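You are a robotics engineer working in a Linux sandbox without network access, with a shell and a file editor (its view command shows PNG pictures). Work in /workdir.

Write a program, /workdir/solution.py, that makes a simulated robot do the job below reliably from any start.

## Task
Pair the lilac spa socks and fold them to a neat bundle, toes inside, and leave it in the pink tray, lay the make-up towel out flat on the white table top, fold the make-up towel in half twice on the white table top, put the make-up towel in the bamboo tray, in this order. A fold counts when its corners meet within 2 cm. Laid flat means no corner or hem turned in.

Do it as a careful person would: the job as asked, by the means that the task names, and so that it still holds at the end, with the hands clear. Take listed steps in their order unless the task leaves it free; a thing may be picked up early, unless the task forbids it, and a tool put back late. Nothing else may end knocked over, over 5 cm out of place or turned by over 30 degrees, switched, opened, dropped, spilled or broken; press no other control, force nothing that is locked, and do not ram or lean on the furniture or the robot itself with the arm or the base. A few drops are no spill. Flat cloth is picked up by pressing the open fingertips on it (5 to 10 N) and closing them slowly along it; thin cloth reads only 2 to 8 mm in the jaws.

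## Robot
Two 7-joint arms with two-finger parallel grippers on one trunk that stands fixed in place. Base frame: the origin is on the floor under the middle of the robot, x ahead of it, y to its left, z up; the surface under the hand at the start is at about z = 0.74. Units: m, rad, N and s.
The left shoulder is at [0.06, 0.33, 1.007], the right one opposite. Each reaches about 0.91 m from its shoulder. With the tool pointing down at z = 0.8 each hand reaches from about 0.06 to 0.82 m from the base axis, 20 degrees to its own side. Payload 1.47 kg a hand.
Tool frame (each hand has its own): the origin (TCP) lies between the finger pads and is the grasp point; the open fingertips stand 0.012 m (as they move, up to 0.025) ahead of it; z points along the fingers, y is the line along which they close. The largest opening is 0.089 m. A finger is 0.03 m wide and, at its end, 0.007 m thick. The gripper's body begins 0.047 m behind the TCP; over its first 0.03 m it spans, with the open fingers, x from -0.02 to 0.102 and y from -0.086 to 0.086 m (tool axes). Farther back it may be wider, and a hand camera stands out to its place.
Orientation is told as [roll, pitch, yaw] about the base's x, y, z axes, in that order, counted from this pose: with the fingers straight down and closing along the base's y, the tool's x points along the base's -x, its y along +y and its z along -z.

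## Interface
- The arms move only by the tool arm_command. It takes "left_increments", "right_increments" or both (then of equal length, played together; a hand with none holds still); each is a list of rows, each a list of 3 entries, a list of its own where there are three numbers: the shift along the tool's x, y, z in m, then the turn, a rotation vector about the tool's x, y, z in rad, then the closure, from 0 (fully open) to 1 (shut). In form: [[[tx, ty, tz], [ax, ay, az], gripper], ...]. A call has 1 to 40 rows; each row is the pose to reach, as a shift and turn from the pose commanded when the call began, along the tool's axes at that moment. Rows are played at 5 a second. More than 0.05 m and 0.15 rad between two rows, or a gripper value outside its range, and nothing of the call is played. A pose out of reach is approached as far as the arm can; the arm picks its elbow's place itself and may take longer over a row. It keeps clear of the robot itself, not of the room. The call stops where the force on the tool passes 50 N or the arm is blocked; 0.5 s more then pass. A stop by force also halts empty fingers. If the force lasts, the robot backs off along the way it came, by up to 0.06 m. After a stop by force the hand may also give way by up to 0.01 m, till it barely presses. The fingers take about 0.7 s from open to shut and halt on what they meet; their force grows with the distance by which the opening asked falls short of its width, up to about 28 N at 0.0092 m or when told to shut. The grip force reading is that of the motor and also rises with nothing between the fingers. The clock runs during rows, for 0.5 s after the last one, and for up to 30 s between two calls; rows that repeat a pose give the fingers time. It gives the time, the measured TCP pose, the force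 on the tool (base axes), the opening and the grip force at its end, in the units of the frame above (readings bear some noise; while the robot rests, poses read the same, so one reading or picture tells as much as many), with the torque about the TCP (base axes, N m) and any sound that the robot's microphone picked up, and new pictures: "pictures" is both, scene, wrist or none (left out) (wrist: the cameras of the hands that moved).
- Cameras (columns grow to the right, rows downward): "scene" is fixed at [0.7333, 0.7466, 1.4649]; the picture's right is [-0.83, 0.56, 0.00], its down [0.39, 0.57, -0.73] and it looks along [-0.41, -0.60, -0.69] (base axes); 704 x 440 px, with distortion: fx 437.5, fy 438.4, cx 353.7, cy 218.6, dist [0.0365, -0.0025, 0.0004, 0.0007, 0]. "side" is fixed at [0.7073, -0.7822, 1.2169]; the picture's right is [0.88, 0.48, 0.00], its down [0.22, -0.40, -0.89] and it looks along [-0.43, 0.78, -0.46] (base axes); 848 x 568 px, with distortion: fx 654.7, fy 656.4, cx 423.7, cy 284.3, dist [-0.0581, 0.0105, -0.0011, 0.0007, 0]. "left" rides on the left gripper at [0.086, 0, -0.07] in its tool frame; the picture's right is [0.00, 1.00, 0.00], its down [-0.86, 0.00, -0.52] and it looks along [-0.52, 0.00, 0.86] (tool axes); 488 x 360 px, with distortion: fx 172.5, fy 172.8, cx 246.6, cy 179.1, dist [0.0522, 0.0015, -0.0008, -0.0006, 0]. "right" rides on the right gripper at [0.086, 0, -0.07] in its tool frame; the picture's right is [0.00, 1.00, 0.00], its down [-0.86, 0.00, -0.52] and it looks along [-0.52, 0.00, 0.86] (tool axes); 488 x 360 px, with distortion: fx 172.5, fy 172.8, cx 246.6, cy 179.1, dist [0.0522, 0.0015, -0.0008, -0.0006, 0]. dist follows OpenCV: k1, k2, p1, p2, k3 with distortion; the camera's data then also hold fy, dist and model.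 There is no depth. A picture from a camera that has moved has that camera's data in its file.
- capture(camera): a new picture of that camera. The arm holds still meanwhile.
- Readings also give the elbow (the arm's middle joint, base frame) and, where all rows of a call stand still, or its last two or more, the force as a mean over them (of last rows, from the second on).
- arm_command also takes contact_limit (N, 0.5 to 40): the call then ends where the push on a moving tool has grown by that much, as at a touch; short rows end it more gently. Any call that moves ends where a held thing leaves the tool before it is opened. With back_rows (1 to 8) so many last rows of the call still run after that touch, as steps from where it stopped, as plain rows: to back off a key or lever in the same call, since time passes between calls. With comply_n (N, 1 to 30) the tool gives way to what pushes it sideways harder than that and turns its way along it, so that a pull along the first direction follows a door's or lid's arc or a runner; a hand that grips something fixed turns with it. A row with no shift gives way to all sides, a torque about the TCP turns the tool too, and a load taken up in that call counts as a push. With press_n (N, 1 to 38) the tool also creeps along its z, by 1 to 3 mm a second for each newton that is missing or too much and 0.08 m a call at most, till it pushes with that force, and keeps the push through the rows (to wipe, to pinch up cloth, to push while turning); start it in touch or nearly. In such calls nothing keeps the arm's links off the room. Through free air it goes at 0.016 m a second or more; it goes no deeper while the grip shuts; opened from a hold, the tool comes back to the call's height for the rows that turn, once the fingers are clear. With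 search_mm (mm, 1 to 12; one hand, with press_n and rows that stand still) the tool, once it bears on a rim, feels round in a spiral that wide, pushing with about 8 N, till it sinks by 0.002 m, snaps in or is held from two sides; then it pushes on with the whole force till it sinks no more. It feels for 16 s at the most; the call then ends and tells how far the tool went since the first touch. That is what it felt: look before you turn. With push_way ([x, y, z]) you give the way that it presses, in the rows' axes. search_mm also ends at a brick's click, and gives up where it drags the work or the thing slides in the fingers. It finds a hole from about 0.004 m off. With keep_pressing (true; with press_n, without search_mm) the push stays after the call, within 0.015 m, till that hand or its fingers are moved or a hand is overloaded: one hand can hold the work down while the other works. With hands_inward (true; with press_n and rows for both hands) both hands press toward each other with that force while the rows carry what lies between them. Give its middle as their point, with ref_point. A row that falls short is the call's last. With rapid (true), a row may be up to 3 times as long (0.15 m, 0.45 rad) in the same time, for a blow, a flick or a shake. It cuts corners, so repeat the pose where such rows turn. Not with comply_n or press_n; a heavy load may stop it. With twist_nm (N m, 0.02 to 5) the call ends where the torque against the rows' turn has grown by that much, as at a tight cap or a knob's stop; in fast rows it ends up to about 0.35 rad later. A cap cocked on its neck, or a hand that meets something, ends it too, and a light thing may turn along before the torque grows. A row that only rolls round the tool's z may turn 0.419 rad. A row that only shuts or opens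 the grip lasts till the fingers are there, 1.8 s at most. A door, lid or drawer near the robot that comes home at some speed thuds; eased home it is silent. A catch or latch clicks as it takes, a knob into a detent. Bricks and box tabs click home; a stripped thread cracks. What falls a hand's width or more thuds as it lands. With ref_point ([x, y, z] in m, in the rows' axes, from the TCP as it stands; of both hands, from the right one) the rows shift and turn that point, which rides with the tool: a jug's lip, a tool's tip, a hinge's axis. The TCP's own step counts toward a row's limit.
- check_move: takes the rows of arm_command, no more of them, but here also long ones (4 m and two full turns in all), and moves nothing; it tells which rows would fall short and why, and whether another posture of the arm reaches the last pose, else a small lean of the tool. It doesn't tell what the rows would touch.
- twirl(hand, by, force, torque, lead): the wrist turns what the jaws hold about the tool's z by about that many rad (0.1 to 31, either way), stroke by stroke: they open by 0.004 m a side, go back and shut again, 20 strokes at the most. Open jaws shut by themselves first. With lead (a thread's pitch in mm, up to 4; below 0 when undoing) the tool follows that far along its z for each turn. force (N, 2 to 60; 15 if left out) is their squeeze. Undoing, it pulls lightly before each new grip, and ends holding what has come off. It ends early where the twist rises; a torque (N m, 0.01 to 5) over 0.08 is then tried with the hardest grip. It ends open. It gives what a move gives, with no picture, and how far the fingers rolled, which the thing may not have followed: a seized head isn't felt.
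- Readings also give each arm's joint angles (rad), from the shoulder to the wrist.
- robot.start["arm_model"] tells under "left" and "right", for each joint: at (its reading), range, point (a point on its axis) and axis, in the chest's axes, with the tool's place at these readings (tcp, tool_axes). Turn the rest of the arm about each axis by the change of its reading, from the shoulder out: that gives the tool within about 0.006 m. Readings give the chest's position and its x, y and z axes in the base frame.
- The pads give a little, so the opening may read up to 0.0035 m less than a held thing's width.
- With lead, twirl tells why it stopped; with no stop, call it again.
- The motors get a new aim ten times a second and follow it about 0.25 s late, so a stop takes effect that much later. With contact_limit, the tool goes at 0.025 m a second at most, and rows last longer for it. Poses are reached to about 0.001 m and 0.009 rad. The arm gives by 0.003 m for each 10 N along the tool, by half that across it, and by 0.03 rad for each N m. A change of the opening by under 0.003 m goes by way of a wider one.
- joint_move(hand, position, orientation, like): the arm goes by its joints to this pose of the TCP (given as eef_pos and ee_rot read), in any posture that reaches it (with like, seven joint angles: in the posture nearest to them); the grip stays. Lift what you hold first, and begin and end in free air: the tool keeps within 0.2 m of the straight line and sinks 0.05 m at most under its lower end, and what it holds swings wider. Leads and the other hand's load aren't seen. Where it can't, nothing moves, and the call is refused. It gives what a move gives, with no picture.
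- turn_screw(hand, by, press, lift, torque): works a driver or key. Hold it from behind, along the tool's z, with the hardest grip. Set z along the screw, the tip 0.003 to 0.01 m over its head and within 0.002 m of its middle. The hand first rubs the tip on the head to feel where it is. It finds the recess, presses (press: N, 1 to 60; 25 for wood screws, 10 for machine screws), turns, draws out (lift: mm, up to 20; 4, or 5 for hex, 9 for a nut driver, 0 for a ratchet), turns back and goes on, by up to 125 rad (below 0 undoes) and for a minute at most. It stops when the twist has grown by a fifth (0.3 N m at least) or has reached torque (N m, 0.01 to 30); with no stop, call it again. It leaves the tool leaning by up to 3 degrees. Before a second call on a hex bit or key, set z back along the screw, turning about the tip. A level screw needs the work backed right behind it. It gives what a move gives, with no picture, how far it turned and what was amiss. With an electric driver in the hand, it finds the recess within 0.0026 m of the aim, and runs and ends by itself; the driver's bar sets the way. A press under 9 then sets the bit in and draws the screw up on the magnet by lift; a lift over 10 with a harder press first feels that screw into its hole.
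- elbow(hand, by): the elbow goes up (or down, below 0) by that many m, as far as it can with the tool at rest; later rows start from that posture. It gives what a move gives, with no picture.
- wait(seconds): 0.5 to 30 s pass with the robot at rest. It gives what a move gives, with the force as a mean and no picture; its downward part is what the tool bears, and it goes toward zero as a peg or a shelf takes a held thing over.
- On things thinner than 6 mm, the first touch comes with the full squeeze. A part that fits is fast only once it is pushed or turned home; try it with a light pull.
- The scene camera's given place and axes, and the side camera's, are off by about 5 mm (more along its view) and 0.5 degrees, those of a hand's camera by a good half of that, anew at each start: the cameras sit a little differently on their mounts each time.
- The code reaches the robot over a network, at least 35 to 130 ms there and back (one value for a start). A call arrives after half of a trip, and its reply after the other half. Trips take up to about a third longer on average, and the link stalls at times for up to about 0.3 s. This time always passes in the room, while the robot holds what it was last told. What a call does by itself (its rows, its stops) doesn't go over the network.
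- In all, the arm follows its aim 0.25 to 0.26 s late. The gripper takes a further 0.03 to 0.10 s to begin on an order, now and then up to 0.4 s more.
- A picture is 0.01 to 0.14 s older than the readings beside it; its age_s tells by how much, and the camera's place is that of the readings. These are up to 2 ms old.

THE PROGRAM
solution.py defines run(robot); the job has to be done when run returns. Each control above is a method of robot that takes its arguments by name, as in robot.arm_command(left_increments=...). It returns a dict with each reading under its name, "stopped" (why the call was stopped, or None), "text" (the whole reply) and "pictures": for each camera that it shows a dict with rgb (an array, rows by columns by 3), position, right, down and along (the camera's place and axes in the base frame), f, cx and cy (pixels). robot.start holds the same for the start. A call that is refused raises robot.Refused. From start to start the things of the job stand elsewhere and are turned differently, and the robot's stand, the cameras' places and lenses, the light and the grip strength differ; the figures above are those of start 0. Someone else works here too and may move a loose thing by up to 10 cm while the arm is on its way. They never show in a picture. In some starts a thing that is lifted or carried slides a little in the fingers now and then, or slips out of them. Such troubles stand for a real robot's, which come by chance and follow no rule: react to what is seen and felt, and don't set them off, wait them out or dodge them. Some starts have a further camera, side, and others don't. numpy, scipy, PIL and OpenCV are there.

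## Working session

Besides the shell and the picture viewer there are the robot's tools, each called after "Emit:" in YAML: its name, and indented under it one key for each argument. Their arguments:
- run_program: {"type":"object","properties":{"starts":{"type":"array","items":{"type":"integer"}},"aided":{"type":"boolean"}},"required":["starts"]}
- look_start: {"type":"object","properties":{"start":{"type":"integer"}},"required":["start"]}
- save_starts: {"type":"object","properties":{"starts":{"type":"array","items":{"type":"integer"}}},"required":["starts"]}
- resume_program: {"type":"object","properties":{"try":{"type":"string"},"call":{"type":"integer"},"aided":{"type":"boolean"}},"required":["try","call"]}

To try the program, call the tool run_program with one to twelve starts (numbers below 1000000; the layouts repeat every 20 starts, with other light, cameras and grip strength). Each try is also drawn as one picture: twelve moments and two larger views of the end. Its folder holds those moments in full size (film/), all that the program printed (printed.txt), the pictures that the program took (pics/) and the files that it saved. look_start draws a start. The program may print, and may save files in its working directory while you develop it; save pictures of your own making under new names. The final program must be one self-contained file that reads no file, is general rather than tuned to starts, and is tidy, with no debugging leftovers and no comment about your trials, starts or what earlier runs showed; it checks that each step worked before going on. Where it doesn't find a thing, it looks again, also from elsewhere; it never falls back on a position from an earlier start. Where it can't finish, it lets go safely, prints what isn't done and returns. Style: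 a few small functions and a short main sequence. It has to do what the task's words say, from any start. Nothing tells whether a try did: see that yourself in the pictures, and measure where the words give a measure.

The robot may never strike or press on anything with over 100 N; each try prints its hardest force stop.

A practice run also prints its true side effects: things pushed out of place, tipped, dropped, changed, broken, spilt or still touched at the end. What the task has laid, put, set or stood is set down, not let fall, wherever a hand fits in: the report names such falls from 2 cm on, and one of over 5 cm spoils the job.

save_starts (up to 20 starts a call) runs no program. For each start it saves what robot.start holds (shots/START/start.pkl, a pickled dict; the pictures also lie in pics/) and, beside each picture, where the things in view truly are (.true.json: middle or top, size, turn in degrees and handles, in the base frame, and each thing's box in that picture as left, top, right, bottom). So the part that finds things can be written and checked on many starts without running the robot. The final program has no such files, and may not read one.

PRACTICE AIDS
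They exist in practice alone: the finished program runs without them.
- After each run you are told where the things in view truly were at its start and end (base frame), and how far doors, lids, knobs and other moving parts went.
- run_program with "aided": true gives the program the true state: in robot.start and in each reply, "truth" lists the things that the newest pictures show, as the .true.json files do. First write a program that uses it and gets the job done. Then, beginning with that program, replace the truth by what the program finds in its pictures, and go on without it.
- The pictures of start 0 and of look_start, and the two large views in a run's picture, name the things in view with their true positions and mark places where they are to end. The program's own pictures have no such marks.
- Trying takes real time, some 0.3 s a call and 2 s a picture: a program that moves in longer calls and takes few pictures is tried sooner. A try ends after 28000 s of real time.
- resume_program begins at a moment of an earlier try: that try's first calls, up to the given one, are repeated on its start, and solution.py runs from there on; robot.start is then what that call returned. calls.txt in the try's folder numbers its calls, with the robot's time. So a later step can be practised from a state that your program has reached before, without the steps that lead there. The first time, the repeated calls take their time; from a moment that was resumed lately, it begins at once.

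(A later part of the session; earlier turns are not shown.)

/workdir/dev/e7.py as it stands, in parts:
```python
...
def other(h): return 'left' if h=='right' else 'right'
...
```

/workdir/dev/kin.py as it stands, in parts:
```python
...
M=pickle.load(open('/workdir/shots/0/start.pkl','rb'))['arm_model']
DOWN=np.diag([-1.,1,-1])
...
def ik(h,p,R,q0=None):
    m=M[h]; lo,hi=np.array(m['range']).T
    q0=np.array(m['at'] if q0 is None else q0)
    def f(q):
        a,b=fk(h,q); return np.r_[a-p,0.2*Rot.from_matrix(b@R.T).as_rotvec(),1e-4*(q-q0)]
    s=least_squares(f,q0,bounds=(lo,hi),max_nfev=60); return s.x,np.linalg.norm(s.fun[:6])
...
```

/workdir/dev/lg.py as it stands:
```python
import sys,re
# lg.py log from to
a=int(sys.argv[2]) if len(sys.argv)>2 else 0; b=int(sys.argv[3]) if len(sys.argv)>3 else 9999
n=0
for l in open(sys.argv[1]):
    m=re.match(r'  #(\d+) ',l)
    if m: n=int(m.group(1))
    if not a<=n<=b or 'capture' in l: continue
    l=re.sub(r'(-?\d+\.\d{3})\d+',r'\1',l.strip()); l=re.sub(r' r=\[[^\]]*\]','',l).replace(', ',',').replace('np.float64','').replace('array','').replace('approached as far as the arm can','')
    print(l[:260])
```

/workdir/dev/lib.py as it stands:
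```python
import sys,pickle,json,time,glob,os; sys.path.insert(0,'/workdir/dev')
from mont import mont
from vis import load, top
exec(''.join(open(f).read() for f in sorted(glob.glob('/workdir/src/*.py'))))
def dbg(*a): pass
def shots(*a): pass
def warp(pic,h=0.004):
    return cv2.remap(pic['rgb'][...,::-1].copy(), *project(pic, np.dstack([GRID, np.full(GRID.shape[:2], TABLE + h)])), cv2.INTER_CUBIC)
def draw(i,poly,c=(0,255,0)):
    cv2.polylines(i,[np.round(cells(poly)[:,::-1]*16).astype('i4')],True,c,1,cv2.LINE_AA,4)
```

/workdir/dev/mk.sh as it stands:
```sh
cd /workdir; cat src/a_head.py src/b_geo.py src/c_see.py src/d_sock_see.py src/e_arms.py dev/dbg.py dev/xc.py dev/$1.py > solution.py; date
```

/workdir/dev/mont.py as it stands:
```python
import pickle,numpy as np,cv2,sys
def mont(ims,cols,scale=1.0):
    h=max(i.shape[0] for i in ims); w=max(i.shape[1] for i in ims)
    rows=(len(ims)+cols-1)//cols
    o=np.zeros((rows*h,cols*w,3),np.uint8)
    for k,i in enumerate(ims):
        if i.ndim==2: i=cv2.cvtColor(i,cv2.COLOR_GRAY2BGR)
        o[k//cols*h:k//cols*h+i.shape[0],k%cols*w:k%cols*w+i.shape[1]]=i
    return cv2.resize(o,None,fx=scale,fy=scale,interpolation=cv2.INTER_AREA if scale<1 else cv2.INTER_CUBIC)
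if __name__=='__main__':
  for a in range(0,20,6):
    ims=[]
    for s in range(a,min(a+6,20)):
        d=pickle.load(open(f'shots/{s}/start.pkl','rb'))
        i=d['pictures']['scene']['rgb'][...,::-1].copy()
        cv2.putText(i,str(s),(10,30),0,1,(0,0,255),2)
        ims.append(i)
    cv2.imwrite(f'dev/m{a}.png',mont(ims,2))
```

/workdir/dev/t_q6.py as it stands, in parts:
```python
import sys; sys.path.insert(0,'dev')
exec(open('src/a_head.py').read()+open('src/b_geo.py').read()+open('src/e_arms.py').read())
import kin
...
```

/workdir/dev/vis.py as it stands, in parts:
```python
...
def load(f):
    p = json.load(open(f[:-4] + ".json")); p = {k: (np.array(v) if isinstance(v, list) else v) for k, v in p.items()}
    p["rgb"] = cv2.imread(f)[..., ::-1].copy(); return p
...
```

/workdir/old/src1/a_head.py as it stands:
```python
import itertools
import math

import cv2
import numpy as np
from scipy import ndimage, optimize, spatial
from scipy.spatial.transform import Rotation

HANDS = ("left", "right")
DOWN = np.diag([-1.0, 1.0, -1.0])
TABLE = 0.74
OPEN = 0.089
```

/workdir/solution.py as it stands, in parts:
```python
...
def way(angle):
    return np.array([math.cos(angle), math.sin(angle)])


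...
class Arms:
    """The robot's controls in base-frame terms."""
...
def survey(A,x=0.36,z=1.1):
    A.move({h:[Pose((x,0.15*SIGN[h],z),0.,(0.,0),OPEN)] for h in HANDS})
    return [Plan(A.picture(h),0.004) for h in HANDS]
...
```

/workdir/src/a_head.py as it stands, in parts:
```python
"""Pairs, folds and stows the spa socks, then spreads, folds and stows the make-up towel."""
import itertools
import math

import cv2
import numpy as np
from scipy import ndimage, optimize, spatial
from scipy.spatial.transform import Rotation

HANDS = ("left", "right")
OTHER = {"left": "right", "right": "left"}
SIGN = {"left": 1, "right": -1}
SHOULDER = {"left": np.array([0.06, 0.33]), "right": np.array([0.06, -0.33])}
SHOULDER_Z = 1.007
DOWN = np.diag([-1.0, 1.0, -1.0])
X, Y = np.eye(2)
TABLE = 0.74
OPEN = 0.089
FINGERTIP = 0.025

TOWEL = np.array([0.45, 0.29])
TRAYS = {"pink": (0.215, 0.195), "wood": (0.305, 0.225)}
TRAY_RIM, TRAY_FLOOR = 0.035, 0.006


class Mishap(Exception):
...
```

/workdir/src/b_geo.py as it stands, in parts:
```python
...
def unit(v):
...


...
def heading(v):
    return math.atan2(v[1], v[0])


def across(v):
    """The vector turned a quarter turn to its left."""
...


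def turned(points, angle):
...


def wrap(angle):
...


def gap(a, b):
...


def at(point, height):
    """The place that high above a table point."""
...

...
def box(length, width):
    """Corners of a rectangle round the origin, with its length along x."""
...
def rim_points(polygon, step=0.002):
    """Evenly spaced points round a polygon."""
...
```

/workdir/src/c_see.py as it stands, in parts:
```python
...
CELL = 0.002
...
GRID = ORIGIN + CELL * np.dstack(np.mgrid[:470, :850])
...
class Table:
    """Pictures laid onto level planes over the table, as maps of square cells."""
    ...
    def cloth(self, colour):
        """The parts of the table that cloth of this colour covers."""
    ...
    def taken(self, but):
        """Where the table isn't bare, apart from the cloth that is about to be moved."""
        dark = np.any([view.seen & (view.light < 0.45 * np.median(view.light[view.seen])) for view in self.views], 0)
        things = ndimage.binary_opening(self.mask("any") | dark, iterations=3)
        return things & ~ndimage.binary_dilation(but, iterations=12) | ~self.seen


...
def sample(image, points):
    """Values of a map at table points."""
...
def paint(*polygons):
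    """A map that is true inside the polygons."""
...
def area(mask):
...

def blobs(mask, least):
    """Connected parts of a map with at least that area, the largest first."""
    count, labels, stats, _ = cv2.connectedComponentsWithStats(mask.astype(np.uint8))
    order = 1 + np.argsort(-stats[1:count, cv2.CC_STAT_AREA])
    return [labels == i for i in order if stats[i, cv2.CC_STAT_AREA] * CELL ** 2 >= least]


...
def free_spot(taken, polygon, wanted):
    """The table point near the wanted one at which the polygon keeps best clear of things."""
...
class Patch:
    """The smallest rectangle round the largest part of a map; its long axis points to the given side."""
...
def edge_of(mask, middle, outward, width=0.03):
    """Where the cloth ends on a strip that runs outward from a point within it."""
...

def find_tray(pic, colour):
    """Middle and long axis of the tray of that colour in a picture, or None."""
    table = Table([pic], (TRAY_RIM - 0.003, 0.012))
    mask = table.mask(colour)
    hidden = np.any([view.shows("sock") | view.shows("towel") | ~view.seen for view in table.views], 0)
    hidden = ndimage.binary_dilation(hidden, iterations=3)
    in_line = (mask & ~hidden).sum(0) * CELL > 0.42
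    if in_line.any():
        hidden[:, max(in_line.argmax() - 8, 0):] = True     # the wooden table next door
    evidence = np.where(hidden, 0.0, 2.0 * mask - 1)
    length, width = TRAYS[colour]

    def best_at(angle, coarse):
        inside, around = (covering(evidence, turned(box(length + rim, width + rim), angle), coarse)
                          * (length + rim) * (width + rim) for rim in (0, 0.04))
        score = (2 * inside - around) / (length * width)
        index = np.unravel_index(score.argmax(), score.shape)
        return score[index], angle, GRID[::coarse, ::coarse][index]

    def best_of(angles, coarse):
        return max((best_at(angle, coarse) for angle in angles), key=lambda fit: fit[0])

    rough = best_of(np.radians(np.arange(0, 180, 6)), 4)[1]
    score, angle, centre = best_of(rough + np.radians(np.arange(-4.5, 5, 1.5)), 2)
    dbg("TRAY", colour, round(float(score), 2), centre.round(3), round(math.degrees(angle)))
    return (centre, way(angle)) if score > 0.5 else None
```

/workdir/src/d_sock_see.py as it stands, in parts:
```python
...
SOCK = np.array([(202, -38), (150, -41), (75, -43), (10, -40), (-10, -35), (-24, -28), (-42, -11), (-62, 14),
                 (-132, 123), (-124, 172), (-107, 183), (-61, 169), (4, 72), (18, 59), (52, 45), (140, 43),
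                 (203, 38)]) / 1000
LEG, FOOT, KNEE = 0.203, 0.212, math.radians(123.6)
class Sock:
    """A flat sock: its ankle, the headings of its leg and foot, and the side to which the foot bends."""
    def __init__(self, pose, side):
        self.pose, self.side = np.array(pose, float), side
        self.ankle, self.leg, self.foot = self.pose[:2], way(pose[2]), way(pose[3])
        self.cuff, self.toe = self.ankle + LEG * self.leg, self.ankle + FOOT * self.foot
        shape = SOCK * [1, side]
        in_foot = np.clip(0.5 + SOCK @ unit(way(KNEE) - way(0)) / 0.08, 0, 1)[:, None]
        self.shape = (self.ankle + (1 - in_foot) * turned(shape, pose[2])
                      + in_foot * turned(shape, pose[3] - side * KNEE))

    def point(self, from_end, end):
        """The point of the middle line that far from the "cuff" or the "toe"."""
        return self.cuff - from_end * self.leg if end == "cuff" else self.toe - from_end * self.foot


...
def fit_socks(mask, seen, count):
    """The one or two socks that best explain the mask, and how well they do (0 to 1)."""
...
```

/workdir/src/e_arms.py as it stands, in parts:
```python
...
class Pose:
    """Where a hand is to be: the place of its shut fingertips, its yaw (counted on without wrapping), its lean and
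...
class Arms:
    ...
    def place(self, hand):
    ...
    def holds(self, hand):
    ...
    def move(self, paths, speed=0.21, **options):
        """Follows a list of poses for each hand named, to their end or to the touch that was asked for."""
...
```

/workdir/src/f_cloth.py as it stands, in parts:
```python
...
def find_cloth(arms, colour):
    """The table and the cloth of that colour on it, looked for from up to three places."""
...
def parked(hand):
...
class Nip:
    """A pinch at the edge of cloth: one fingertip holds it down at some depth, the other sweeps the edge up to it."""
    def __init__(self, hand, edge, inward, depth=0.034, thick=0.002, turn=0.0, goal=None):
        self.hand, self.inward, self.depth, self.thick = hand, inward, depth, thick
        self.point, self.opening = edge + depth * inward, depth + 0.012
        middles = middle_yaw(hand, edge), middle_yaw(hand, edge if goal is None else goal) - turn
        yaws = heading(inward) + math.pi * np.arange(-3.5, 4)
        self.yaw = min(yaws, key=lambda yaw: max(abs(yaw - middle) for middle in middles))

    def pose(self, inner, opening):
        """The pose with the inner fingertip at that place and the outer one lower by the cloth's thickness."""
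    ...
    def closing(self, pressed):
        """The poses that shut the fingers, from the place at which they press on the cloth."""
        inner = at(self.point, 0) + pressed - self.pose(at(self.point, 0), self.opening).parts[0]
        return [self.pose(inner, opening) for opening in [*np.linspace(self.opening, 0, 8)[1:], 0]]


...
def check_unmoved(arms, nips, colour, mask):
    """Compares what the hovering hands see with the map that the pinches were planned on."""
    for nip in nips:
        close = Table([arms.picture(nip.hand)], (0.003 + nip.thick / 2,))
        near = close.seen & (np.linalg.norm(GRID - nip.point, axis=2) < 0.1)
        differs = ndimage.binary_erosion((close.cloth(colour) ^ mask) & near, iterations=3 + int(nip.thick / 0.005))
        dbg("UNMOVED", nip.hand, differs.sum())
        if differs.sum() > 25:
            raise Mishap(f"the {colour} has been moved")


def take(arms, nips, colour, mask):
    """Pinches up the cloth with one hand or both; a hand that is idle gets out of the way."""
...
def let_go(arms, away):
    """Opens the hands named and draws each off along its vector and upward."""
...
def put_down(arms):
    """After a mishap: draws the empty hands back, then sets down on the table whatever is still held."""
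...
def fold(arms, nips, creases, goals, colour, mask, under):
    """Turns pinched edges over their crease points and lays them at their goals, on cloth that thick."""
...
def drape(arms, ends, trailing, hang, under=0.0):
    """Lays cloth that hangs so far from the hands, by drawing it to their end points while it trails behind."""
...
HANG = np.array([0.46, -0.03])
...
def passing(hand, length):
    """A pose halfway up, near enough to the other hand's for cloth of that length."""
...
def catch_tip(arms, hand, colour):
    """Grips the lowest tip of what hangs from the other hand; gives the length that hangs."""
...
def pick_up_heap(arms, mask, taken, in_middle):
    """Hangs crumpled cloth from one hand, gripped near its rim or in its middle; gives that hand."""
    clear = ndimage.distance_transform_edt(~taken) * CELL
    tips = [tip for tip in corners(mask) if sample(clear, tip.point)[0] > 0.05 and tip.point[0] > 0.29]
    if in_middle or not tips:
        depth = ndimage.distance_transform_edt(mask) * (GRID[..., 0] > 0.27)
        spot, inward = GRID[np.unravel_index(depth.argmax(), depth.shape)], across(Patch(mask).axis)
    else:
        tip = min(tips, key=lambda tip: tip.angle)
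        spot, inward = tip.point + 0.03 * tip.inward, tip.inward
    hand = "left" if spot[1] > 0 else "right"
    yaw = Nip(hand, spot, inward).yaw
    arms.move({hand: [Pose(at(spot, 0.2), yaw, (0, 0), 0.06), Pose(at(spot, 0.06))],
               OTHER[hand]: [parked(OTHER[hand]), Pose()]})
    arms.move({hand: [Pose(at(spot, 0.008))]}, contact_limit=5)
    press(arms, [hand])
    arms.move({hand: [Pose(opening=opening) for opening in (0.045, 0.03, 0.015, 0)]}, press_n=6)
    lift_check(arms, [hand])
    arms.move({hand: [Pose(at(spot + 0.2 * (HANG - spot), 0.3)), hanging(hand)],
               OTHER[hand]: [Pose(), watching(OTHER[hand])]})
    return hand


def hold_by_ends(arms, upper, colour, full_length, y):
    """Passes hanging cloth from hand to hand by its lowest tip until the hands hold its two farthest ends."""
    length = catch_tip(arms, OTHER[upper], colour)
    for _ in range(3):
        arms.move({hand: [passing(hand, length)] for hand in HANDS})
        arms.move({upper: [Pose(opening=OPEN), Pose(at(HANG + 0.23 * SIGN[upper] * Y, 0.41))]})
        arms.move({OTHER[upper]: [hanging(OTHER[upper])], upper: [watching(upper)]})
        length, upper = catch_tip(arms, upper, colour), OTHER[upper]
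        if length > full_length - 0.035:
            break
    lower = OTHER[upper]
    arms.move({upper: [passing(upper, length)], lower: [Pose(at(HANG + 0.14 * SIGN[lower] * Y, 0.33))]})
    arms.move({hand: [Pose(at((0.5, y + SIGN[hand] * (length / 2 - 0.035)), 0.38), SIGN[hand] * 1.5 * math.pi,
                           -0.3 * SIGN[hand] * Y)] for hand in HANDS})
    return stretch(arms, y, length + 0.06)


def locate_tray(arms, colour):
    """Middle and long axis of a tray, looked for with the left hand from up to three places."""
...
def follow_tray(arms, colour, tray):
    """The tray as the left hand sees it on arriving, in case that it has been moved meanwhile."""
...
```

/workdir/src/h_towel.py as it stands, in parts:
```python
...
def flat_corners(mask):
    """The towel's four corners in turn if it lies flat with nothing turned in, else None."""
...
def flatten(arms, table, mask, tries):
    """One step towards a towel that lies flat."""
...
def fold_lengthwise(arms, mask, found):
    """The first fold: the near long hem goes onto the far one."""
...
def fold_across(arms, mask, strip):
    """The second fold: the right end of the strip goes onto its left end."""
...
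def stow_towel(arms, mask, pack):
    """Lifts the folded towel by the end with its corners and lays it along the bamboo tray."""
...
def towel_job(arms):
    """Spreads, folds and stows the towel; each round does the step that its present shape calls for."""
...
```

View /workdir/dev/a.png

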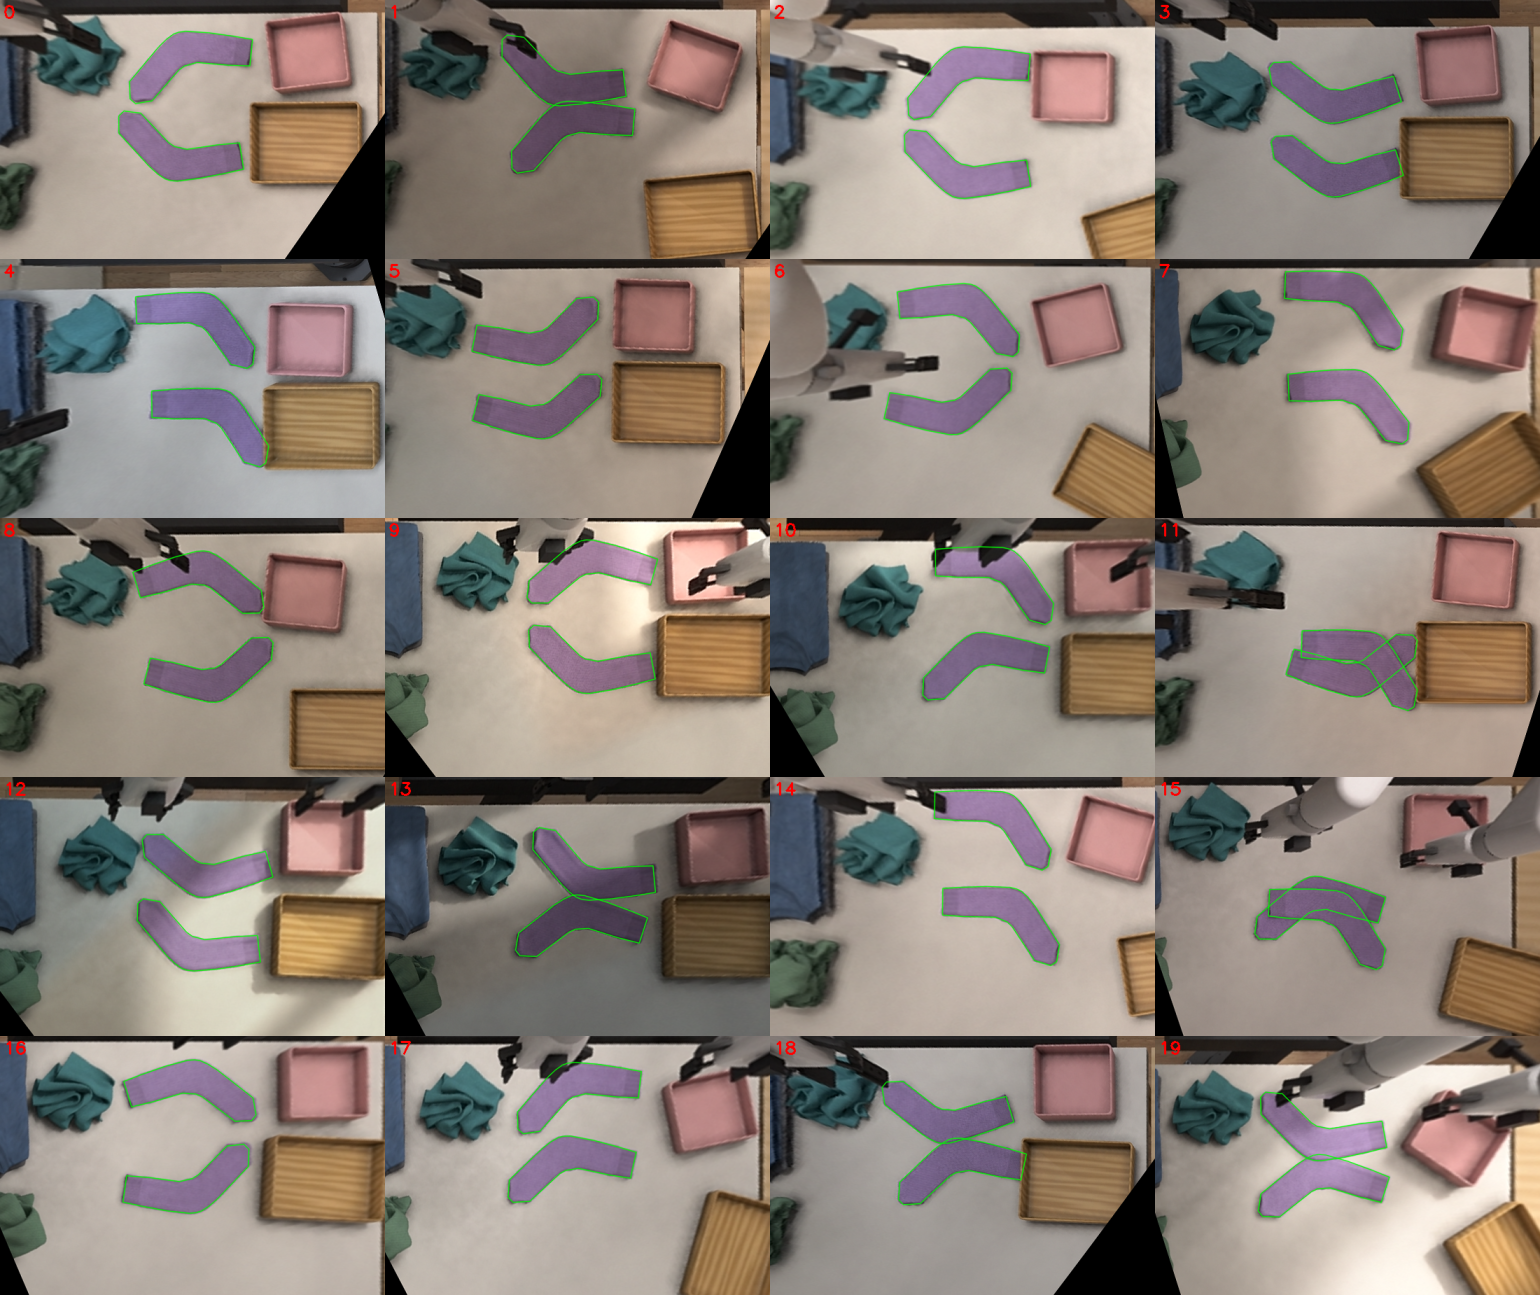

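```bash
cd /workdir; python - <<'E'
import re
def sub(f,a,b):
    s=open(f).read(); assert s.count(a)==1,(f,a,s.count(a)); open(f,'w').write(s.replace(a,b))
sub('src/a_head.py','TRAY_RIM, TRAY_FLOOR = 0.035, 0.006\n','TRAY_RIM, TRAY_FLOOR = 0.035, 0.006\nROUNDS = 12\n')
sub('src/c_see.py','''        things = ndimage.binary_opening(self.mask("any") | dark, iterations=3)
        return things & ~ndimage.binary_dilation(but, iterations=12) | ~self.seen
''','''        things = (self.mask("any") & (clearance(but) > 0.006)) | (dark & (clearance(but) > 0.03))
        return ndimage.binary_opening(things, iterations=3) | ~self.seen
''')
sub('src/c_see.py','''def blobs(mask, least):''','''def clearance(mask):
    """A map of the distance to the nearest true cell."""
    return cv2.distanceTransform((~mask).astype(np.uint8), cv2.DIST_L2, 5) * CELL


def blobs(mask, least):''')
sub('src/c_see.py','''def find_tray(pic, colour):''','''def limb_end(mask, outward):
    """The middle of the end of a strip that points about that way, and the way in which it truly points."""
    points = GRID[mask]
    back = (points @ outward).max() - points @ outward
    near, far = (points[np.abs(back - distance) < 0.012].mean(0) for distance in (0.04, 0.1))
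    return edge_of(mask, near, unit(near - far)), unit(near - far)


def find_tray(pic, colour):''')
sub('src/d_sock_see.py','''    def point(self, from_end, end):
        """The point of the middle line that far from the "cuff" or the "toe"."""
        return self.cuff - from_end * self.leg if end == "cuff" else self.toe - from_end * self.foot
''','''        self.chord = unit(self.cuff - self.toe)
        self.hollow = side * across(self.chord)
        self.centre = self.ankle + 0.045 * self.hollow

    def end(self, name):
        """The tip of the "cuff" or the "toe" and the way in which it points."""
        return (self.cuff, self.leg) if name == "cuff" else (self.toe, self.foot)

    def hollow_edge(self, name, inset):
        """The point of the hollow side that lies so far from an end."""
        tip, outward = self.end(name)
        sideways = across(outward) * np.sign(across(outward) @ self.hollow)
        return tip - (inset + 0.02 * (name == "toe")) * outward + 0.04 * sideways


def sock_at(centre, chord, side):
    """The sock with that middle and that way from its toe to its cuff."""
    leg = heading(chord) + side * 0.504
    return Sock([*centre - 0.045 * side * across(chord), leg, leg + side * KNEE], side)
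''')
sub('src/d_sock_see.py','''                      + in_foot * turned(shape, pose[3] - side * KNEE))

        self.chord''','''                      + in_foot * turned(shape, pose[3] - side * KNEE))
        self.chord''')
open('src/d_sock_see.py','a').write('''

def upper_sock(table, socks):
    """Of two socks that overlap, the one whose edge shows on the other."""
    def edge_contrast(sock, other):
        rim = rim_points(sock.shape)
        normals = np.array([across(unit(step)) for step in np.roll(rim, -2, 0) - np.roll(rim, 2, 0)])
        on_other = sample(clearance(~paint(other.shape)), rim) > 0.008
        shades = [np.log(sample(view.light, (rim + offset * normals)[on_other]) + 1).reshape(-1)
                  for view in table.views for offset in np.arange(-0.008, 0.009, 0.002)]
        return np.ptp(np.mean(np.reshape(shades, (len(table.views), 9, -1)), 2), axis=1).sum() if on_other.any() else 0

    return max((socks, socks[::-1]), key=lambda order: edge_contrast(*order))[0]


''')
sub('src/f_cloth.py','''        self.hand, self.inward, self.depth, self.thick = hand, inward, depth, thick
        self.point, self.opening = edge + depth * inward, depth + 0.012
''','''        self.hand, self.inward, self.depth, self.thick = hand, inward, depth, thick
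        self.point, self.opening = edge + depth * inward, math.hypot(depth + 0.012, thick)
''')
sub('src/f_cloth.py','''        """The poses that shut the fingers, from the place at which they press on the cloth."""
        inner = at(self.point, 0) + pressed - self.pose(at(self.point, 0), self.opening).parts[0]
        return [self.pose(inner, opening) for opening in [*np.linspace(self.opening, 0, 8)[1:], 0]]
''','''        """The poses that shut the fingers, from the place at which they press on the cloth and feel its thickness."""
        inner = at(self.point, 0) + pressed - self.pose(at(self.point, 0), self.opening).parts[0]
        dbg("THICK", round(inner[2] - TABLE, 4), self.thick)
        self.thick = max(self.thick, inner[2] - TABLE - 0.0015)
        return [self.pose(inner, opening) for opening in [*np.linspace(self.opening, 0, 8), 0]]
''')
sub('src/f_cloth.py','''        near = close.seen & (np.linalg.norm(GRID - nip.point, axis=2) < 0.1)
        differs = ndimage.binary_erosion((close.cloth(colour) ^ mask) & near, iterations=3 + int(nip.thick / 0.005))
        dbg("UNMOVED", nip.hand, differs.sum())
        if differs.sum() > 25:
''','''        distance = np.linalg.norm(GRID - nip.point, axis=2)
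        differs = (close.cloth(colour) ^ mask) & close.seen & (distance < 0.3)
        dbg("UNMOVED", nip.hand, (clearance(~differs) > 0.006 + 0.03 * distance + 0.5 * nip.thick).sum(), round(float((clearance(~differs) - 0.03 * distance - 0.5 * nip.thick).max()), 4))
        if (clearance(~differs) > 0.006 + 0.03 * distance + 0.5 * nip.thick).sum() > 25:
''')
sub('src/f_cloth.py','''    clear = ndimage.distance_transform_edt(~taken) * CELL
''','''    clear = clearance(taken)
''')
sub('src/f_cloth.py','''depth = ndimage.distance_transform_edt(mask) * (GRID''','''depth = clearance(~mask) * (GRID''')
sub('src/f_cloth.py','''def hold_by_ends(arms, upper, colour, full_length, y):
    """Passes hanging cloth from hand to hand by its lowest tip until the hands hold its two farthest ends."""
    length = catch_tip(arms, OTHER[upper], colour)
    for _ in range(3):
        arms.move({hand: [passing(hand, length)] for hand in HANDS})
        arms.move({upper: [Pose(opening=OPEN), Pose(at(HANG + 0.23 * SIGN[upper] * Y, 0.41))]})
''','''def hand_over(arms, upper, colour):
    """Passes hanging cloth to the other hand by its lowest tip; gives the length between the two holds."""
    length = catch_tip(arms, OTHER[upper], colour)
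    release_upper(arms, upper, length)
    return length


def release_upper(arms, upper, length):
    """Brings the hands level and opens the one that held the cloth first."""
    arms.move({hand: [passing(hand, length)] for hand in HANDS})
    arms.move({upper: [Pose(opening=OPEN), Pose(at(HANG + 0.23 * SIGN[upper] * Y, 0.41))]})


def hold_by_ends(arms, upper, colour, full_length, y):
    """Passes hanging cloth from hand to hand by its lowest tip until the hands hold its two farthest ends."""
    length = catch_tip(arms, OTHER[upper], colour)
    for _ in range(3):
        release_upper(arms, upper, length)
''')
s=open('src/f_cloth.py').read()
a=s.index('def hand_over'); b=s.index('def release_upper'); open('src/f_cloth.py','w').write(s[:a]+s[b:])
E
cat > src/g_socks.py <<'E'
# ---------------------------------------------------------------- the socks

SOCK_AREA = 0.0325
FLAP = 0.128


def sock_room(taken):
    """The middle of a place where a sock has room at both ends."""
    return free_spot(taken, box(0.21, 0.48), (0.5, 0.0))


def set_out(arms, mask, taken, sock, other):
    """Lifts a sock by its freer end and lays it in a roomy place, with its cuff on the same side as the other's."""
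    taken = taken | paint(other.shape)
    name = max(("cuff", "toe"), key=lambda name: min(sample(clearance(taken), sock.end(name)[0])[0], 0.05))
    room, chord = sock_room(taken), Y * np.sign(other.chord[1])
    target = sock_at(room, chord, int(np.sign(chord[1] * (room[0] - 0.5))) or 1)
    (tip, outward), (goal, onward) = sock.end(name), target.end(name)
    hand = "left" if tip[1] + goal[1] > 0 else "right"
    turn = wrap(heading(onward) - heading(outward) + math.pi * (target.side != sock.side))
    nip = Nip(hand, tip, -outward, 0.032, 0.004, turn, goal)
    take(arms, [nip], "sock", mask)
    arms.move({hand: [Pose(at(nip.point + 0.4 * (sock.centre - tip), 0.14)), Pose(at(sock.centre, 0.4)),
                      Pose(at(room, 0.42), nip.yaw + turn, (0, 0))]})
    trailing = unit(target.centre - goal - 0.1 * onward)
    drape(arms, {hand: goal - nip.depth * onward}, trailing, 0.32)
    let_go(arms, {hand: 0.02 * onward})


def untangle(arms, mask, taken):
    """Hangs a crumpled sock by one end and draws it out on the table."""
    upper = pick_up_heap(arms, mask, taken, in_middle=False)
    release_upper(arms, upper, catch_tip(arms, OTHER[upper], "sock"))
    hand, room = OTHER[upper], sock_room(taken)
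    arms.move({hand: [Pose(at(room, 0.44), SIGN[hand] * math.pi, (0, 0))], upper: [parked(upper)]})
    drape(arms, {hand: room + 0.16 * SIGN[hand] * Y}, -SIGN[hand] * Y, 0.3)
    let_go(arms, {hand: 0.02 * SIGN[hand] * Y})


def pair_up(arms, mask, taken, sock, base):
    """Lifts a sock by both ends of its hollow side and lays it, turned over if need be, on the other."""
    clear, turn = clearance(taken), wrap(heading(base.chord) - heading(sock.chord))
    nips, ends = [], {}
    for hand, name in zip(HANDS, ("cuff", "toe") if sock.chord[1] > 0 else ("toe", "cuff")):
        inset = max((0.015, 0.03, 0.045, 0.06), key=lambda inset: min(
            sample(clear, sock.hollow_edge(name, inset) + 0.015 * sock.hollow)[0], 0.03))
        nips.append(Nip(hand, sock.hollow_edge(name, inset), -sock.hollow, 0.03, 0.004, turn))
        ends[hand] = base.hollow_edge(name, inset) - 0.027 * base.hollow
    take(arms, nips, "sock", mask)
    arms.move({nip.hand: [Pose(at(nip.point + 0.005 * nip.inward, 0.035)),
                          Pose(at(nip.point + 0.06 * nip.inward, 0.185)),
                          Pose(at(ends[nip.hand] - 0.1 * base.hollow, 0.19), nip.yaw + turn)] for nip in nips}, 0.15)
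    drape(arms, ends, -base.hollow, 0.127, under=0.004)
    let_go(arms, {hand: 0.02 * base.hollow for hand in HANDS})


def bring_together(arms, table, mask, socks, fussy):
    """One step towards socks that lie on each other in a roomy place."""
    taken = table.taken(but=mask)
    near, far = sorted(socks, key=lambda sock: gap(sock.centre, (0.5, 0.0)))
    if area(paint(near.shape) & paint(far.shape)) > 0.001:
        upper = upper_sock(table, socks)
        return set_out(arms, mask, taken, upper, far if upper is near else near)
    for base, sock in ((near, far), (far, near)):
        room = sample(clearance(taken), [base.cuff, base.toe]).min()
        dbg("BASE?", base.centre.round(3), round(float(room), 3))
        if base.chord[1] * sock.chord[1] > 0 and (room > 0.05 and abs(base.centre[0] - 0.5) < 0.12 or not fussy):
            return pair_up(arms, mask, taken, sock, base)
    return set_out(arms, mask, taken, near, far)


def fold_end(arms, mask, outward, turn, under):
    """Folds the end of the paired socks that points that way onto their middle."""
    edge, outward = limb_end(mask, outward)
    crease = edge - FLAP * outward
    goal = crease + (FLAP - 0.012) * turned(-outward, turn)
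    hand = "left" if outward[1] > 0 else "right"
    fold(arms, [Nip(hand, edge, -outward, 0.04, 0.008, turn, goal)], [crease], [goal], "sock", mask, under)


def stow_socks(arms, mask, bundle, hollow):
    """Grips all layers of the bundle from its hollow side and sets it down in the pink tray."""
    centre, axis = locate_tray(arms, "pink")
    inward = -across(bundle.axis) * np.sign(across(bundle.axis) @ hollow)
    turn = wrap(2 * (heading(axis) - heading(bundle.axis))) / 2
    nip = Nip("left", edge_of(mask, bundle.centre, -inward, 0.06), inward, 0.058, 0.024, turn, centre)
    take(arms, [nip], "sock", mask)
    arms.move({"left": [Pose(at(nip.point, 0.13), None, 0.3 * inward),
                        Pose(at(centre, 0.13), nip.yaw + turn, (0, 0))]}, 0.13)
    shots(arms, [])
    seen, _ = follow_tray(arms, "pink", (centre, axis))
    inward = turned(inward, turn)
    end = seen + turned(nip.point - bundle.centre, turn)
    arms.move({"left": [Pose(at(end + 0.02 * inward, 0.12), None, 0.3 * inward), Pose(at(end + 0.015 * inward, 0.07)),
                        Pose(at(end - 0.01 * inward, TRAY_FLOOR + 0.03), None, 0.25 * inward)]}, 0.08)
    shots(arms, ["left"])
    let_go(arms, {"left": 0 * inward})


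def sock_job(arms):
    """Pairs, folds and stows the socks; each round does the step that their present shape calls for."""
    pair, folds = None, 0
    for tries in range(ROUNDS):
        try:
            table, mask = find_cloth(arms, "sock")
            patch, (one, one_fit) = Patch(mask), fit_socks(mask, table.seen, 1)
            dbg("LOOK", arms.robot.n, folds, round(area(mask), 4), round(patch.length, 3), round(patch.width, 3), round(one_fit, 3), [(s.ankle.round(3).tolist(), s.side, round(math.degrees(heading(s.chord)))) for s in one])
            shots(arms, [])
            if one_fit > 0.8:
                pair, folds = one[0], 1
                fold_end(arms, mask, pair.foot, 0.44 * pair.side, under=0.012)
            elif folds >= 1 and area(mask) < 0.95 * SOCK_AREA and 0.21 < patch.length < 0.33:
                folds = 2
                fold_end(arms, mask, pair.leg, -0.56 * pair.side, under=0.026)
            elif folds == 2 and area(mask) < 0.7 * SOCK_AREA and patch.length <= 0.21:
                stow_socks(arms, mask, patch, pair.hollow)
                locate_tray(arms, "pink")
                shots(arms, [])
                return True
            else:
                folds = 0
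                two, two_fit = fit_socks(mask, table.seen, 2)
                dbg("TWO", round(two_fit, 3), [(s.ankle.round(3).tolist(), s.side, round(math.degrees(heading(s.chord)))) for s in two])
                if two_fit > 0.85:
                    bring_together(arms, table, mask, two, fussy=tries < 3)
                else:
                    crumpled = min(blobs(mask, 0.002), key=lambda part: fit_socks(part, table.seen, 1)[1])
                    untangle(arms, crumpled, table.taken(but=crumpled))
        except Mishap as mishap:
            dbg("MISHAP", mishap)
            put_down(arms)
    return False


E
python - <<'E'
exec(open('/workdir/dev/lib.py').read())
s=Sock([0.5,0,0,KNEE],1); print(area(paint(s.shape)), cv2.contourArea(SOCK.astype('f4')), heading(s.chord), s.hollow, s.hollow_edge('cuff',0.015)-s.ankle, s.hollow_edge('toe',0.015)-s.ankle)
fa=0.085*s.foot; fb=0.065*s.leg; u=unit(fb-fa); print(wrap(heading(u)-heading(-s.foot)), wrap(heading(-u)-heading(-s.leg)))
t=sock_at(np.array([0.5,0]),Y,-1); print(t.chord,t.centre,t.hollow)
for k in (11,15,18,1,13,19):
  d=pickle.load(open(f'shots/{k}/start.pkl','rb'))
  for cams in (['left','right'],):
    T=Table([d['pictures'][c] for c in cams]); m=T.cloth('sock'); socks,q=fit_socks(m,T.seen,2)
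    u=upper_sock(T,socks); print(k,q,area(paint(socks[0].shape)&paint(socks[1].shape)),[(s.ankle.round(2),s is u) for s in socks])
  tr=json.load(open(f'shots/{k}/pics/000_scene.true.json'))['things']; print([(t['centre'],t['top_z']) for t in tr if 'sock' in t['name']])
E
```

```text
0.034867999999999996 0.03385299990012125 -0.5038106566933691 [0.48276622 0.87574927] [0.188 0.04 ] [-0.06463345  0.16956272]
0.4208115754919022 -0.5635541226328993
[1.89343305e-04 9.99999982e-01] [ 4.99999999e-01 -8.52044875e-06] [ 9.99999982e-01 -1.89343305e-04]
11 0.9752510995864242 0.009387999999999999 [(array([0.64, 0.09]), False), (array([0.53, 0.13]), True)]
[([0.584, 0.079, 0.742], 0.75), ([0.573, 0.105, 0.744], 0.754)]
15 0.9740566037735849 0.017484 [(array([0.53, 0.02]), True), (array([ 0.48, -0.05]), False)]
[([0.534, -0.043, 0.742], 0.75), ([0.574, 0.002, 0.744], 0.753)]
18 0.9486511520203774 0.0007639999999999999 [(array([0.48, 0.02]), False), (array([ 0.43, -0.01]), True)]
[([0.534, 0.033, 0.743], 0.75), ([0.374, -0.007, 0.743], 0.75)]
1 0.9374310755122178 0.001664 [(array([ 0.42, -0.  ]), True), (array([0.48, 0.03]), False)]
[([0.535, 0.038, 0.743], 0.75), ([0.373, 0.011, 0.743], 0.75)]
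13 0.9682688367191616 0.00098 [(array([0.47, 0.05]), False), (array([0.53, 0.03]), True)]
[([0.423, 0.071, 0.743], 0.75), ([0.584, 0.036, 0.743], 0.75)]
19 0.941677007622762 0.0018399999999999998 [(array([ 0.48, -0.05]), True), (array([ 0.53, -0.04]), False)]
[([0.584, -0.031, 0.743], 0.75), ([0.423, -0.034, 0.743], 0.75)]
```

```bash
cd /workdir; sed -i 's/^SOCK_AREA = 0.0325/SOCK_AREA = 0.034/; s/paint(far.shape)) > 0.001/paint(far.shape)) > 0.004/' src/g_socks.py
cat > src/i_main.py <<'E'
# ---------------------------------------------------------------- the job

def run(robot):
    arms = Arms(robot)
    if not sock_job(arms):
        print("Not done: the socks aren't folded in the pink tray, and the towel wasn't begun.")
    elif not towel_job(arms):
        print("Not done: the socks are in the pink tray, but the towel isn't folded in the bamboo tray.")
    else:
        print("Done: the socks are in the pink tray and the towel is in the bamboo tray.")
E
cat > dev/dbg.py <<'E'


import os, traceback
START = int(os.getcwd().split("start")[-1]) if "_start" in os.getcwd() else 0
_log = open("log.txt", "w")
def dbg(*a, **k):
    print(*a, file=_log, flush=True)

def shots(arms, hands):
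    for cam in [*hands, "side" if "side" in arms.robot.start["pictures"] else "scene"]:
        arms.robot.capture(camera=cam)

class Spy:
    def __init__(self, robot):
        self._r = robot; self.start = robot.start; self.Refused = robot.Refused; self.n = 0; self.p = 0
    def __getattr__(self, name):
        f = getattr(self._r, name)
        def call(**kw):
            import time as _t
            t0=_t.time()
            r = f(**kw); self.n += 1
            if name == "capture":
                self.p += 1
                dbg(f"  #{self.n} capture {kw['camera']} pic {self.p}")
            elif name == "check_move":
                dbg(f"  #{self.n} check_move", r["text"][:300].replace("\n"," | "))
            else:
                hs = [h for h in HANDS if h + "_increments" in kw] or HANDS
                o = {k: v for k, v in kw.items() if not k.endswith("_increments")}
                n = len(kw.get(hs[0] + "_increments", []))
                extra=[l for l in r["text"].split("\n") if not l.startswith(("stops so far","left_","right_","time:","chest","left joints","right joints"))]
                dbg(f"  #{self.n} [{r['time']:.1f}|{_t.time()-t0:.0f}] {name[:3]} {n} {o or ''}", *[f"{h[0].upper()} p={r[h+'_eef_pos']} r={r[h+'_ee_rot']} q={np.round(r[h+'_joint angles'],1).tolist()} F={r[h+'_force']} w={r[h+'_width']} g={r[h+'_gripper_force']}" for h in hs], *extra, flush=True)
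            return r
        return call
E
cat > dev/mk.sh <<'E'
cd /workdir; cat src/*.py dev/dbg.py dev/$1.py > solution.py; python -m pyflakes solution.py 2>/dev/null | head; python -c "import ast;ast.parse(open('solution.py').read())"; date
E
cat > dev/full.py <<'E'

_run = run
def run(robot):
    try:
        _run(Spy(robot))
    except Exception:
        dbg(traceback.format_exc()); raise
E
cat > dev/socks.py <<'E'

def run(robot):
    try:
        print(sock_job(Arms(Spy(robot))))
    except Exception:
        dbg(traceback.format_exc()); raise
E
sed -i "s/l=re.sub(r' r=\\\\\[\[^\\\\\]\]\*\\\\\]','',l)/l=re.sub(r' [rq]=\\\\[[^\\\\]]*\\\\]' if len(sys.argv)<5 else r' r=\\\\[[^\\\\]]*\\\\]','',l)/" dev/lg.py; tail -3 dev/lg.py
cat > dev/mock.py <<'E'
exec(open('/workdir/dev/lib.py').read())
import kin
def dbg(*a): print('   ',*a)
COL={'sock':(150,125,185),'towel':(50,120,120),'pink':(205,140,150),'wood':(200,155,90)}
class Mock:
    class Refused(Exception): pass
    def __init__(s,k=0,ik=False):
        s.start=pickle.load(open(f'/workdir/shots/{k}/start.pkl','rb')); s.n=0; s.t=0; s.ik=ik
        s.r={k:v for k,v in s.start.items() if k!='pictures'}; s.polys=[]
        s.q={h:np.array(s.r[h+'_joint angles']) for h in HANDS}
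    def R(s,h): return Rotation.from_euler('xyz',s.r[h+'_ee_rot']).as_matrix()@DOWN
    def arm_command(s,**kw):
        s.r=dict(s.r); s.n+=1
        for h in HANDS:
            rows=kw.get(h+'_increments')
            if not rows: continue
            assert len(rows)<=40
            R,p=s.R(h),np.array(s.r[h+'_eef_pos']); a,b=np.zeros(3),Rotation.identity()
            for t,w,g in rows:
                w=Rotation.from_rotvec(w)
                assert gap(t,a)<0.05 and (w*b.inv()).magnitude()<0.15,(gap(t,a),(w*b.inv()).magnitude())
                a,b=np.array(t),w
                if s.ik:
                    q,e=kin.ik(h,p+R@a,R@b.as_matrix(),np.clip(s.q[h],*(np.array(kin.M[h]['range']).T+[[1e-4],[-1e-4]]))); s.q[h]=q
                    if e>0.003 or q[5]<0.1: print('   IK',s.n,h,(p+R@a).round(2),round(e,3),q.round(1))
            s.r[h+'_eef_pos']=p+R@a; s.r[h+'_ee_rot']=Rotation.from_matrix(R@b.as_matrix()@DOWN).as_euler('xyz')
            if 'press_n' in kw: s.r[h+'_eef_pos'][2]=min(s.r[h+'_eef_pos'][2],0.765)
            s.r[h+'_width']=max(OPEN*(1-g),0.004); s.r[h+'_force']=np.array([0,0,kw.get('press_n',0)]); n=len(rows)
        s.t+=n/5+0.6; s.r.update(stopped=None,text='')
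        return s.r
    def capture(s,camera):
        p=dict(s.start['pictures'][camera]); R=s.R(camera)
        p.update(position=s.r[camera+'_eef_pos']+R@[0.086,0,-0.07],right=R@[0,1,0],down=R@unit([-0.86,0,-0.52]),along=R@unit([-0.52,0,0.86]),dist=np.zeros(5))
        v,u=np.mgrid[:360,:488]; d=p['along']+((u-p['cx'])/p['f'])[...,None]*p['right']+((v-p['cy'])/p['fy'])[...,None]*p['down']
        P=p['position']+d*((TABLE+0.004-p['position'][2])/np.minimum(d[...,2],-1e-3))[...,None]
        rgb=np.full((360,488,3),(200,190,180),'u1')
        for c,poly in s.polys: rgb[sample(paint(poly),P.reshape(-1,3)).reshape(360,488)>0.5]=COL[c]
        p['rgb']=rgb; return {'pictures':{camera:p}}
def trays(k):
    out=[]
    for t in json.load(open(f'/workdir/shots/{k}/pics/000_scene.true.json'))['things']:
        if 'tray' in t['name'] and 'centre' in t: out.append(('pink' if 'pink' in t['name'] else 'wood',t['centre'][:2]+turned(box(*t['size'][:2]),math.radians(t['yaw']))))
    return out
E
cat > dev/t_mock.py <<'E'
exec(open('/workdir/dev/mock.py').read())
def setup(polys,k=0):
    m=Mock(k,len(sys.argv)>1); m.polys=trays(k)+polys; A=Arms(m); return (m,A)+find_cloth(A,polys[0][0])
a,b=sock_at(np.array([0.33,0.05]),way(1.9),-1),sock_at(np.array([0.6,0.0]),way(1.3),1)
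for b in (b,sock_at(np.array([0.55,0.0]),way(-1.3),1),sock_at(np.array([0.68,0.0]),way(1.3),1)):
    print('together'); m,A,T,mask=setup([('sock',a.shape),('sock',b.shape)]); two,q=fit_socks(mask,T.seen,2); bring_together(A,T,mask,two,True); print(m.t)
b=sock_at(np.array([0.53,0.0]),way(1.3),1)
print('fold'); m,A,T,mask=setup([('sock',b.shape)]); fold_end(A,mask,b.foot,0.44,0.012); survey(A); fold_end(A,mask,b.leg,-0.56,0.026); print(m.t)
print('stow'); m,A,T,mask=setup([('sock',b.ankle+turned(box(0.16,0.1),1.3))]); stow_socks(A,mask,Patch(mask),b.hollow); print(m.t)
tw=np.array([0.5,-0.05])+turned(box(0.45,0.29),1.5)
print('towel'); m,A,T,mask=setup([('towel',tw)]); f=flat_corners(mask); print(area(mask),[(c.angle,c.missing) for c in f]); fold_lengthwise(A,mask,f); print(m.t); survey(A); flatten(A,T,mask,0); print(m.t)
print('across'); m,A,T,mask=setup([('towel',np.array([0.57,-0.05])+turned(box(0.45,0.145),1.5))]); fold_across(A,mask,Patch(mask)); print(m.t)
for k in (0,2,17,19,6):
    print('stow',k); m,A,T,mask=setup([('towel',np.array([0.57,0.06])+turned(box(0.225,0.145),1.5))],k); stow_towel(A,mask,Patch(mask)); print(m.t)
def lowest_tip(*a): return at(HANG,0.19)
print('open'); m,A,T,mask=setup([('towel',np.array([0.33,-0.25])+turned(box(0.2,0.2),1.0))])
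try: flatten(A,T,mask,0)
except Mishap as e: print(e); put_down(A)
print(m.t)
print('untangle'); m,A,T,mask=setup([('sock',np.array([0.5,0.05])+turned(box(0.2,0.1),1.0))]); untangle(A,mask,T.taken(mask)); print(m.t)
E
time python dev/t_mock.py ik 2>&1 | cut -c1-200
```

```text
    if not a<=n<=b or 'capture' in l: continue
    l=re.sub(r'(-?\d+\.\d{3})\d+',r'\1',l.strip()); l=re.sub(r' [rq]=\[[^\]]*\]' if len(sys.argv)<5 else r' r=\[[^\]]*\]','',l).replace(', ',',').replace('np.float64','').replace('array','').replace('approached as far as the arm can','')
    print(l[:260])
together
    BASE? [0.6 0. ] 0.036
    BASE? [0.33 0.05] 0.039
    UNMOVED right 0 -0.0009
    THICK 0.0041 0.004
28.6
together
    BASE? [ 0.549 -0.   ] 0.027
    BASE? [0.329 0.05 ] 0.039
    UNMOVED right 0 -0.001
    THICK 0.0041 0.004
35.400000000000006
together
    BASE? [0.329 0.05 ] 0.039
    BASE? [0.68 0.  ] 0.037
    UNMOVED right 0 -0.0009
    THICK 0.0041 0.004
28.6
fold
    UNMOVED right 0 -0.003
    THICK 0.0072 0.008
    UNMOVED left 0 -0.0031
    THICK 0.0072 0.008
38.99999999999999
stow
    TRAY pink 1.18 [0.324 0.38 ] 94
    UNMOVED left 0 -0.0084
    THICK 0.0197 0.024
   IK 7 left [ 0.55 -0.01  0.77] 0.0 [ 0.8  0.6 -0.3  2.1 -0.5  0.1 -0.7]
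   IK 7 left [ 0.55 -0.01  0.77] 0.0 [ 0.9  0.6 -0.4  2.1 -0.5  0.  -0.7]
   IK 7 left [ 0.56 -0.01  0.78] 0.0 [ 0.9  0.6 -0.4  2.1 -0.5  0.  -0.7]
   IK 7 left [ 0.56 -0.01  0.78] 0.0 [ 0.9  0.6 -0.4  2.1 -0.5  0.  -0.7]
   IK 7 left [ 0.57 -0.01  0.78] 0.0 [ 0.9  0.6 -0.4  2.1 -0.5 -0.  -0.6]
   IK 7 left [ 0.57 -0.01  0.78] 0.0 [ 0.9  0.6 -0.4  2.1 -0.5 -0.  -0.6]
   IK 8 left [ 0.57 -0.01  0.78] 0.0 [ 0.9  0.6 -0.4  2.1 -0.5  0.  -0.7]
   IK 8 left [ 0.57 -0.01  0.78] 0.0 [ 0.9  0.6 -0.4  2.1 -0.5  0.  -0.7]
    TRAY pink 0.94 [0.312 0.38 ] 94
29.0
towel
    FLAT? [0.289 0.29  0.446 0.447]
0.132012 [(90.58883236678176, np.float64(0.0015598512526170142)), (86.71478176072245, np.float64(0.0016540192349440235)), (91.55535517666246, np.float64(0.0014864762939942057)), (88.13104536867442, np
    UNMOVED left 0 0.0003
    UNMOVED right 0 0.0004
    THICK 0.0034 0.002
    THICK 0.0034 0.002
22.999999999999996
    ROOM [ 0.502 -0.104]
    PAIR 0.894298917525011
    UNMOVED left 0 0.0003
    UNMOVED right 0 0.0002
    THICK 0.0034 0.002
    THICK 0.0034 0.002
    SPAN 0.48886855635408133
50.800000000000004
across
    UNMOVED right 0 -0.0014
    THICK 0.0055 0.0045
23.6
stow 0
    TRAY wood 1.11 [0.56  0.368] 90
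    UNMOVED left 0 -0.0038
    THICK 0.0086 0.009
    TRAY wood 1.04 [0.568 0.376] 90
31.599999999999998
stow 2
    TRAY wood 0.1 [0.912 0.028] -2
    TRAY wood 0.1 [0.952 0.168] -2
    TRAY wood 0.1 [ 0.176 -0.104] -2
Traceback (most recent call last):
  File "/workdir/dev/t_mock.py", line 14, in <module>
    print('stow',k); m,A,T,mask=setup([('towel',np.array([0.57,0.06])+turned(box(0.225,0.145),1.5))],k); stow_towel(A,mask,Patch(mask)); print(m.t)
                                                                                                         ~~~~~~~~~~^^^^^^^^^^^^^^^^^^^^
  File "<string>", line 1022, in stow_towel
  File "<string>", line 780, in locate_tray
Mishap: the wood tray isn't to be seen
real	1m44.240s
user	1m43.982s
sys	0m0.733s
```

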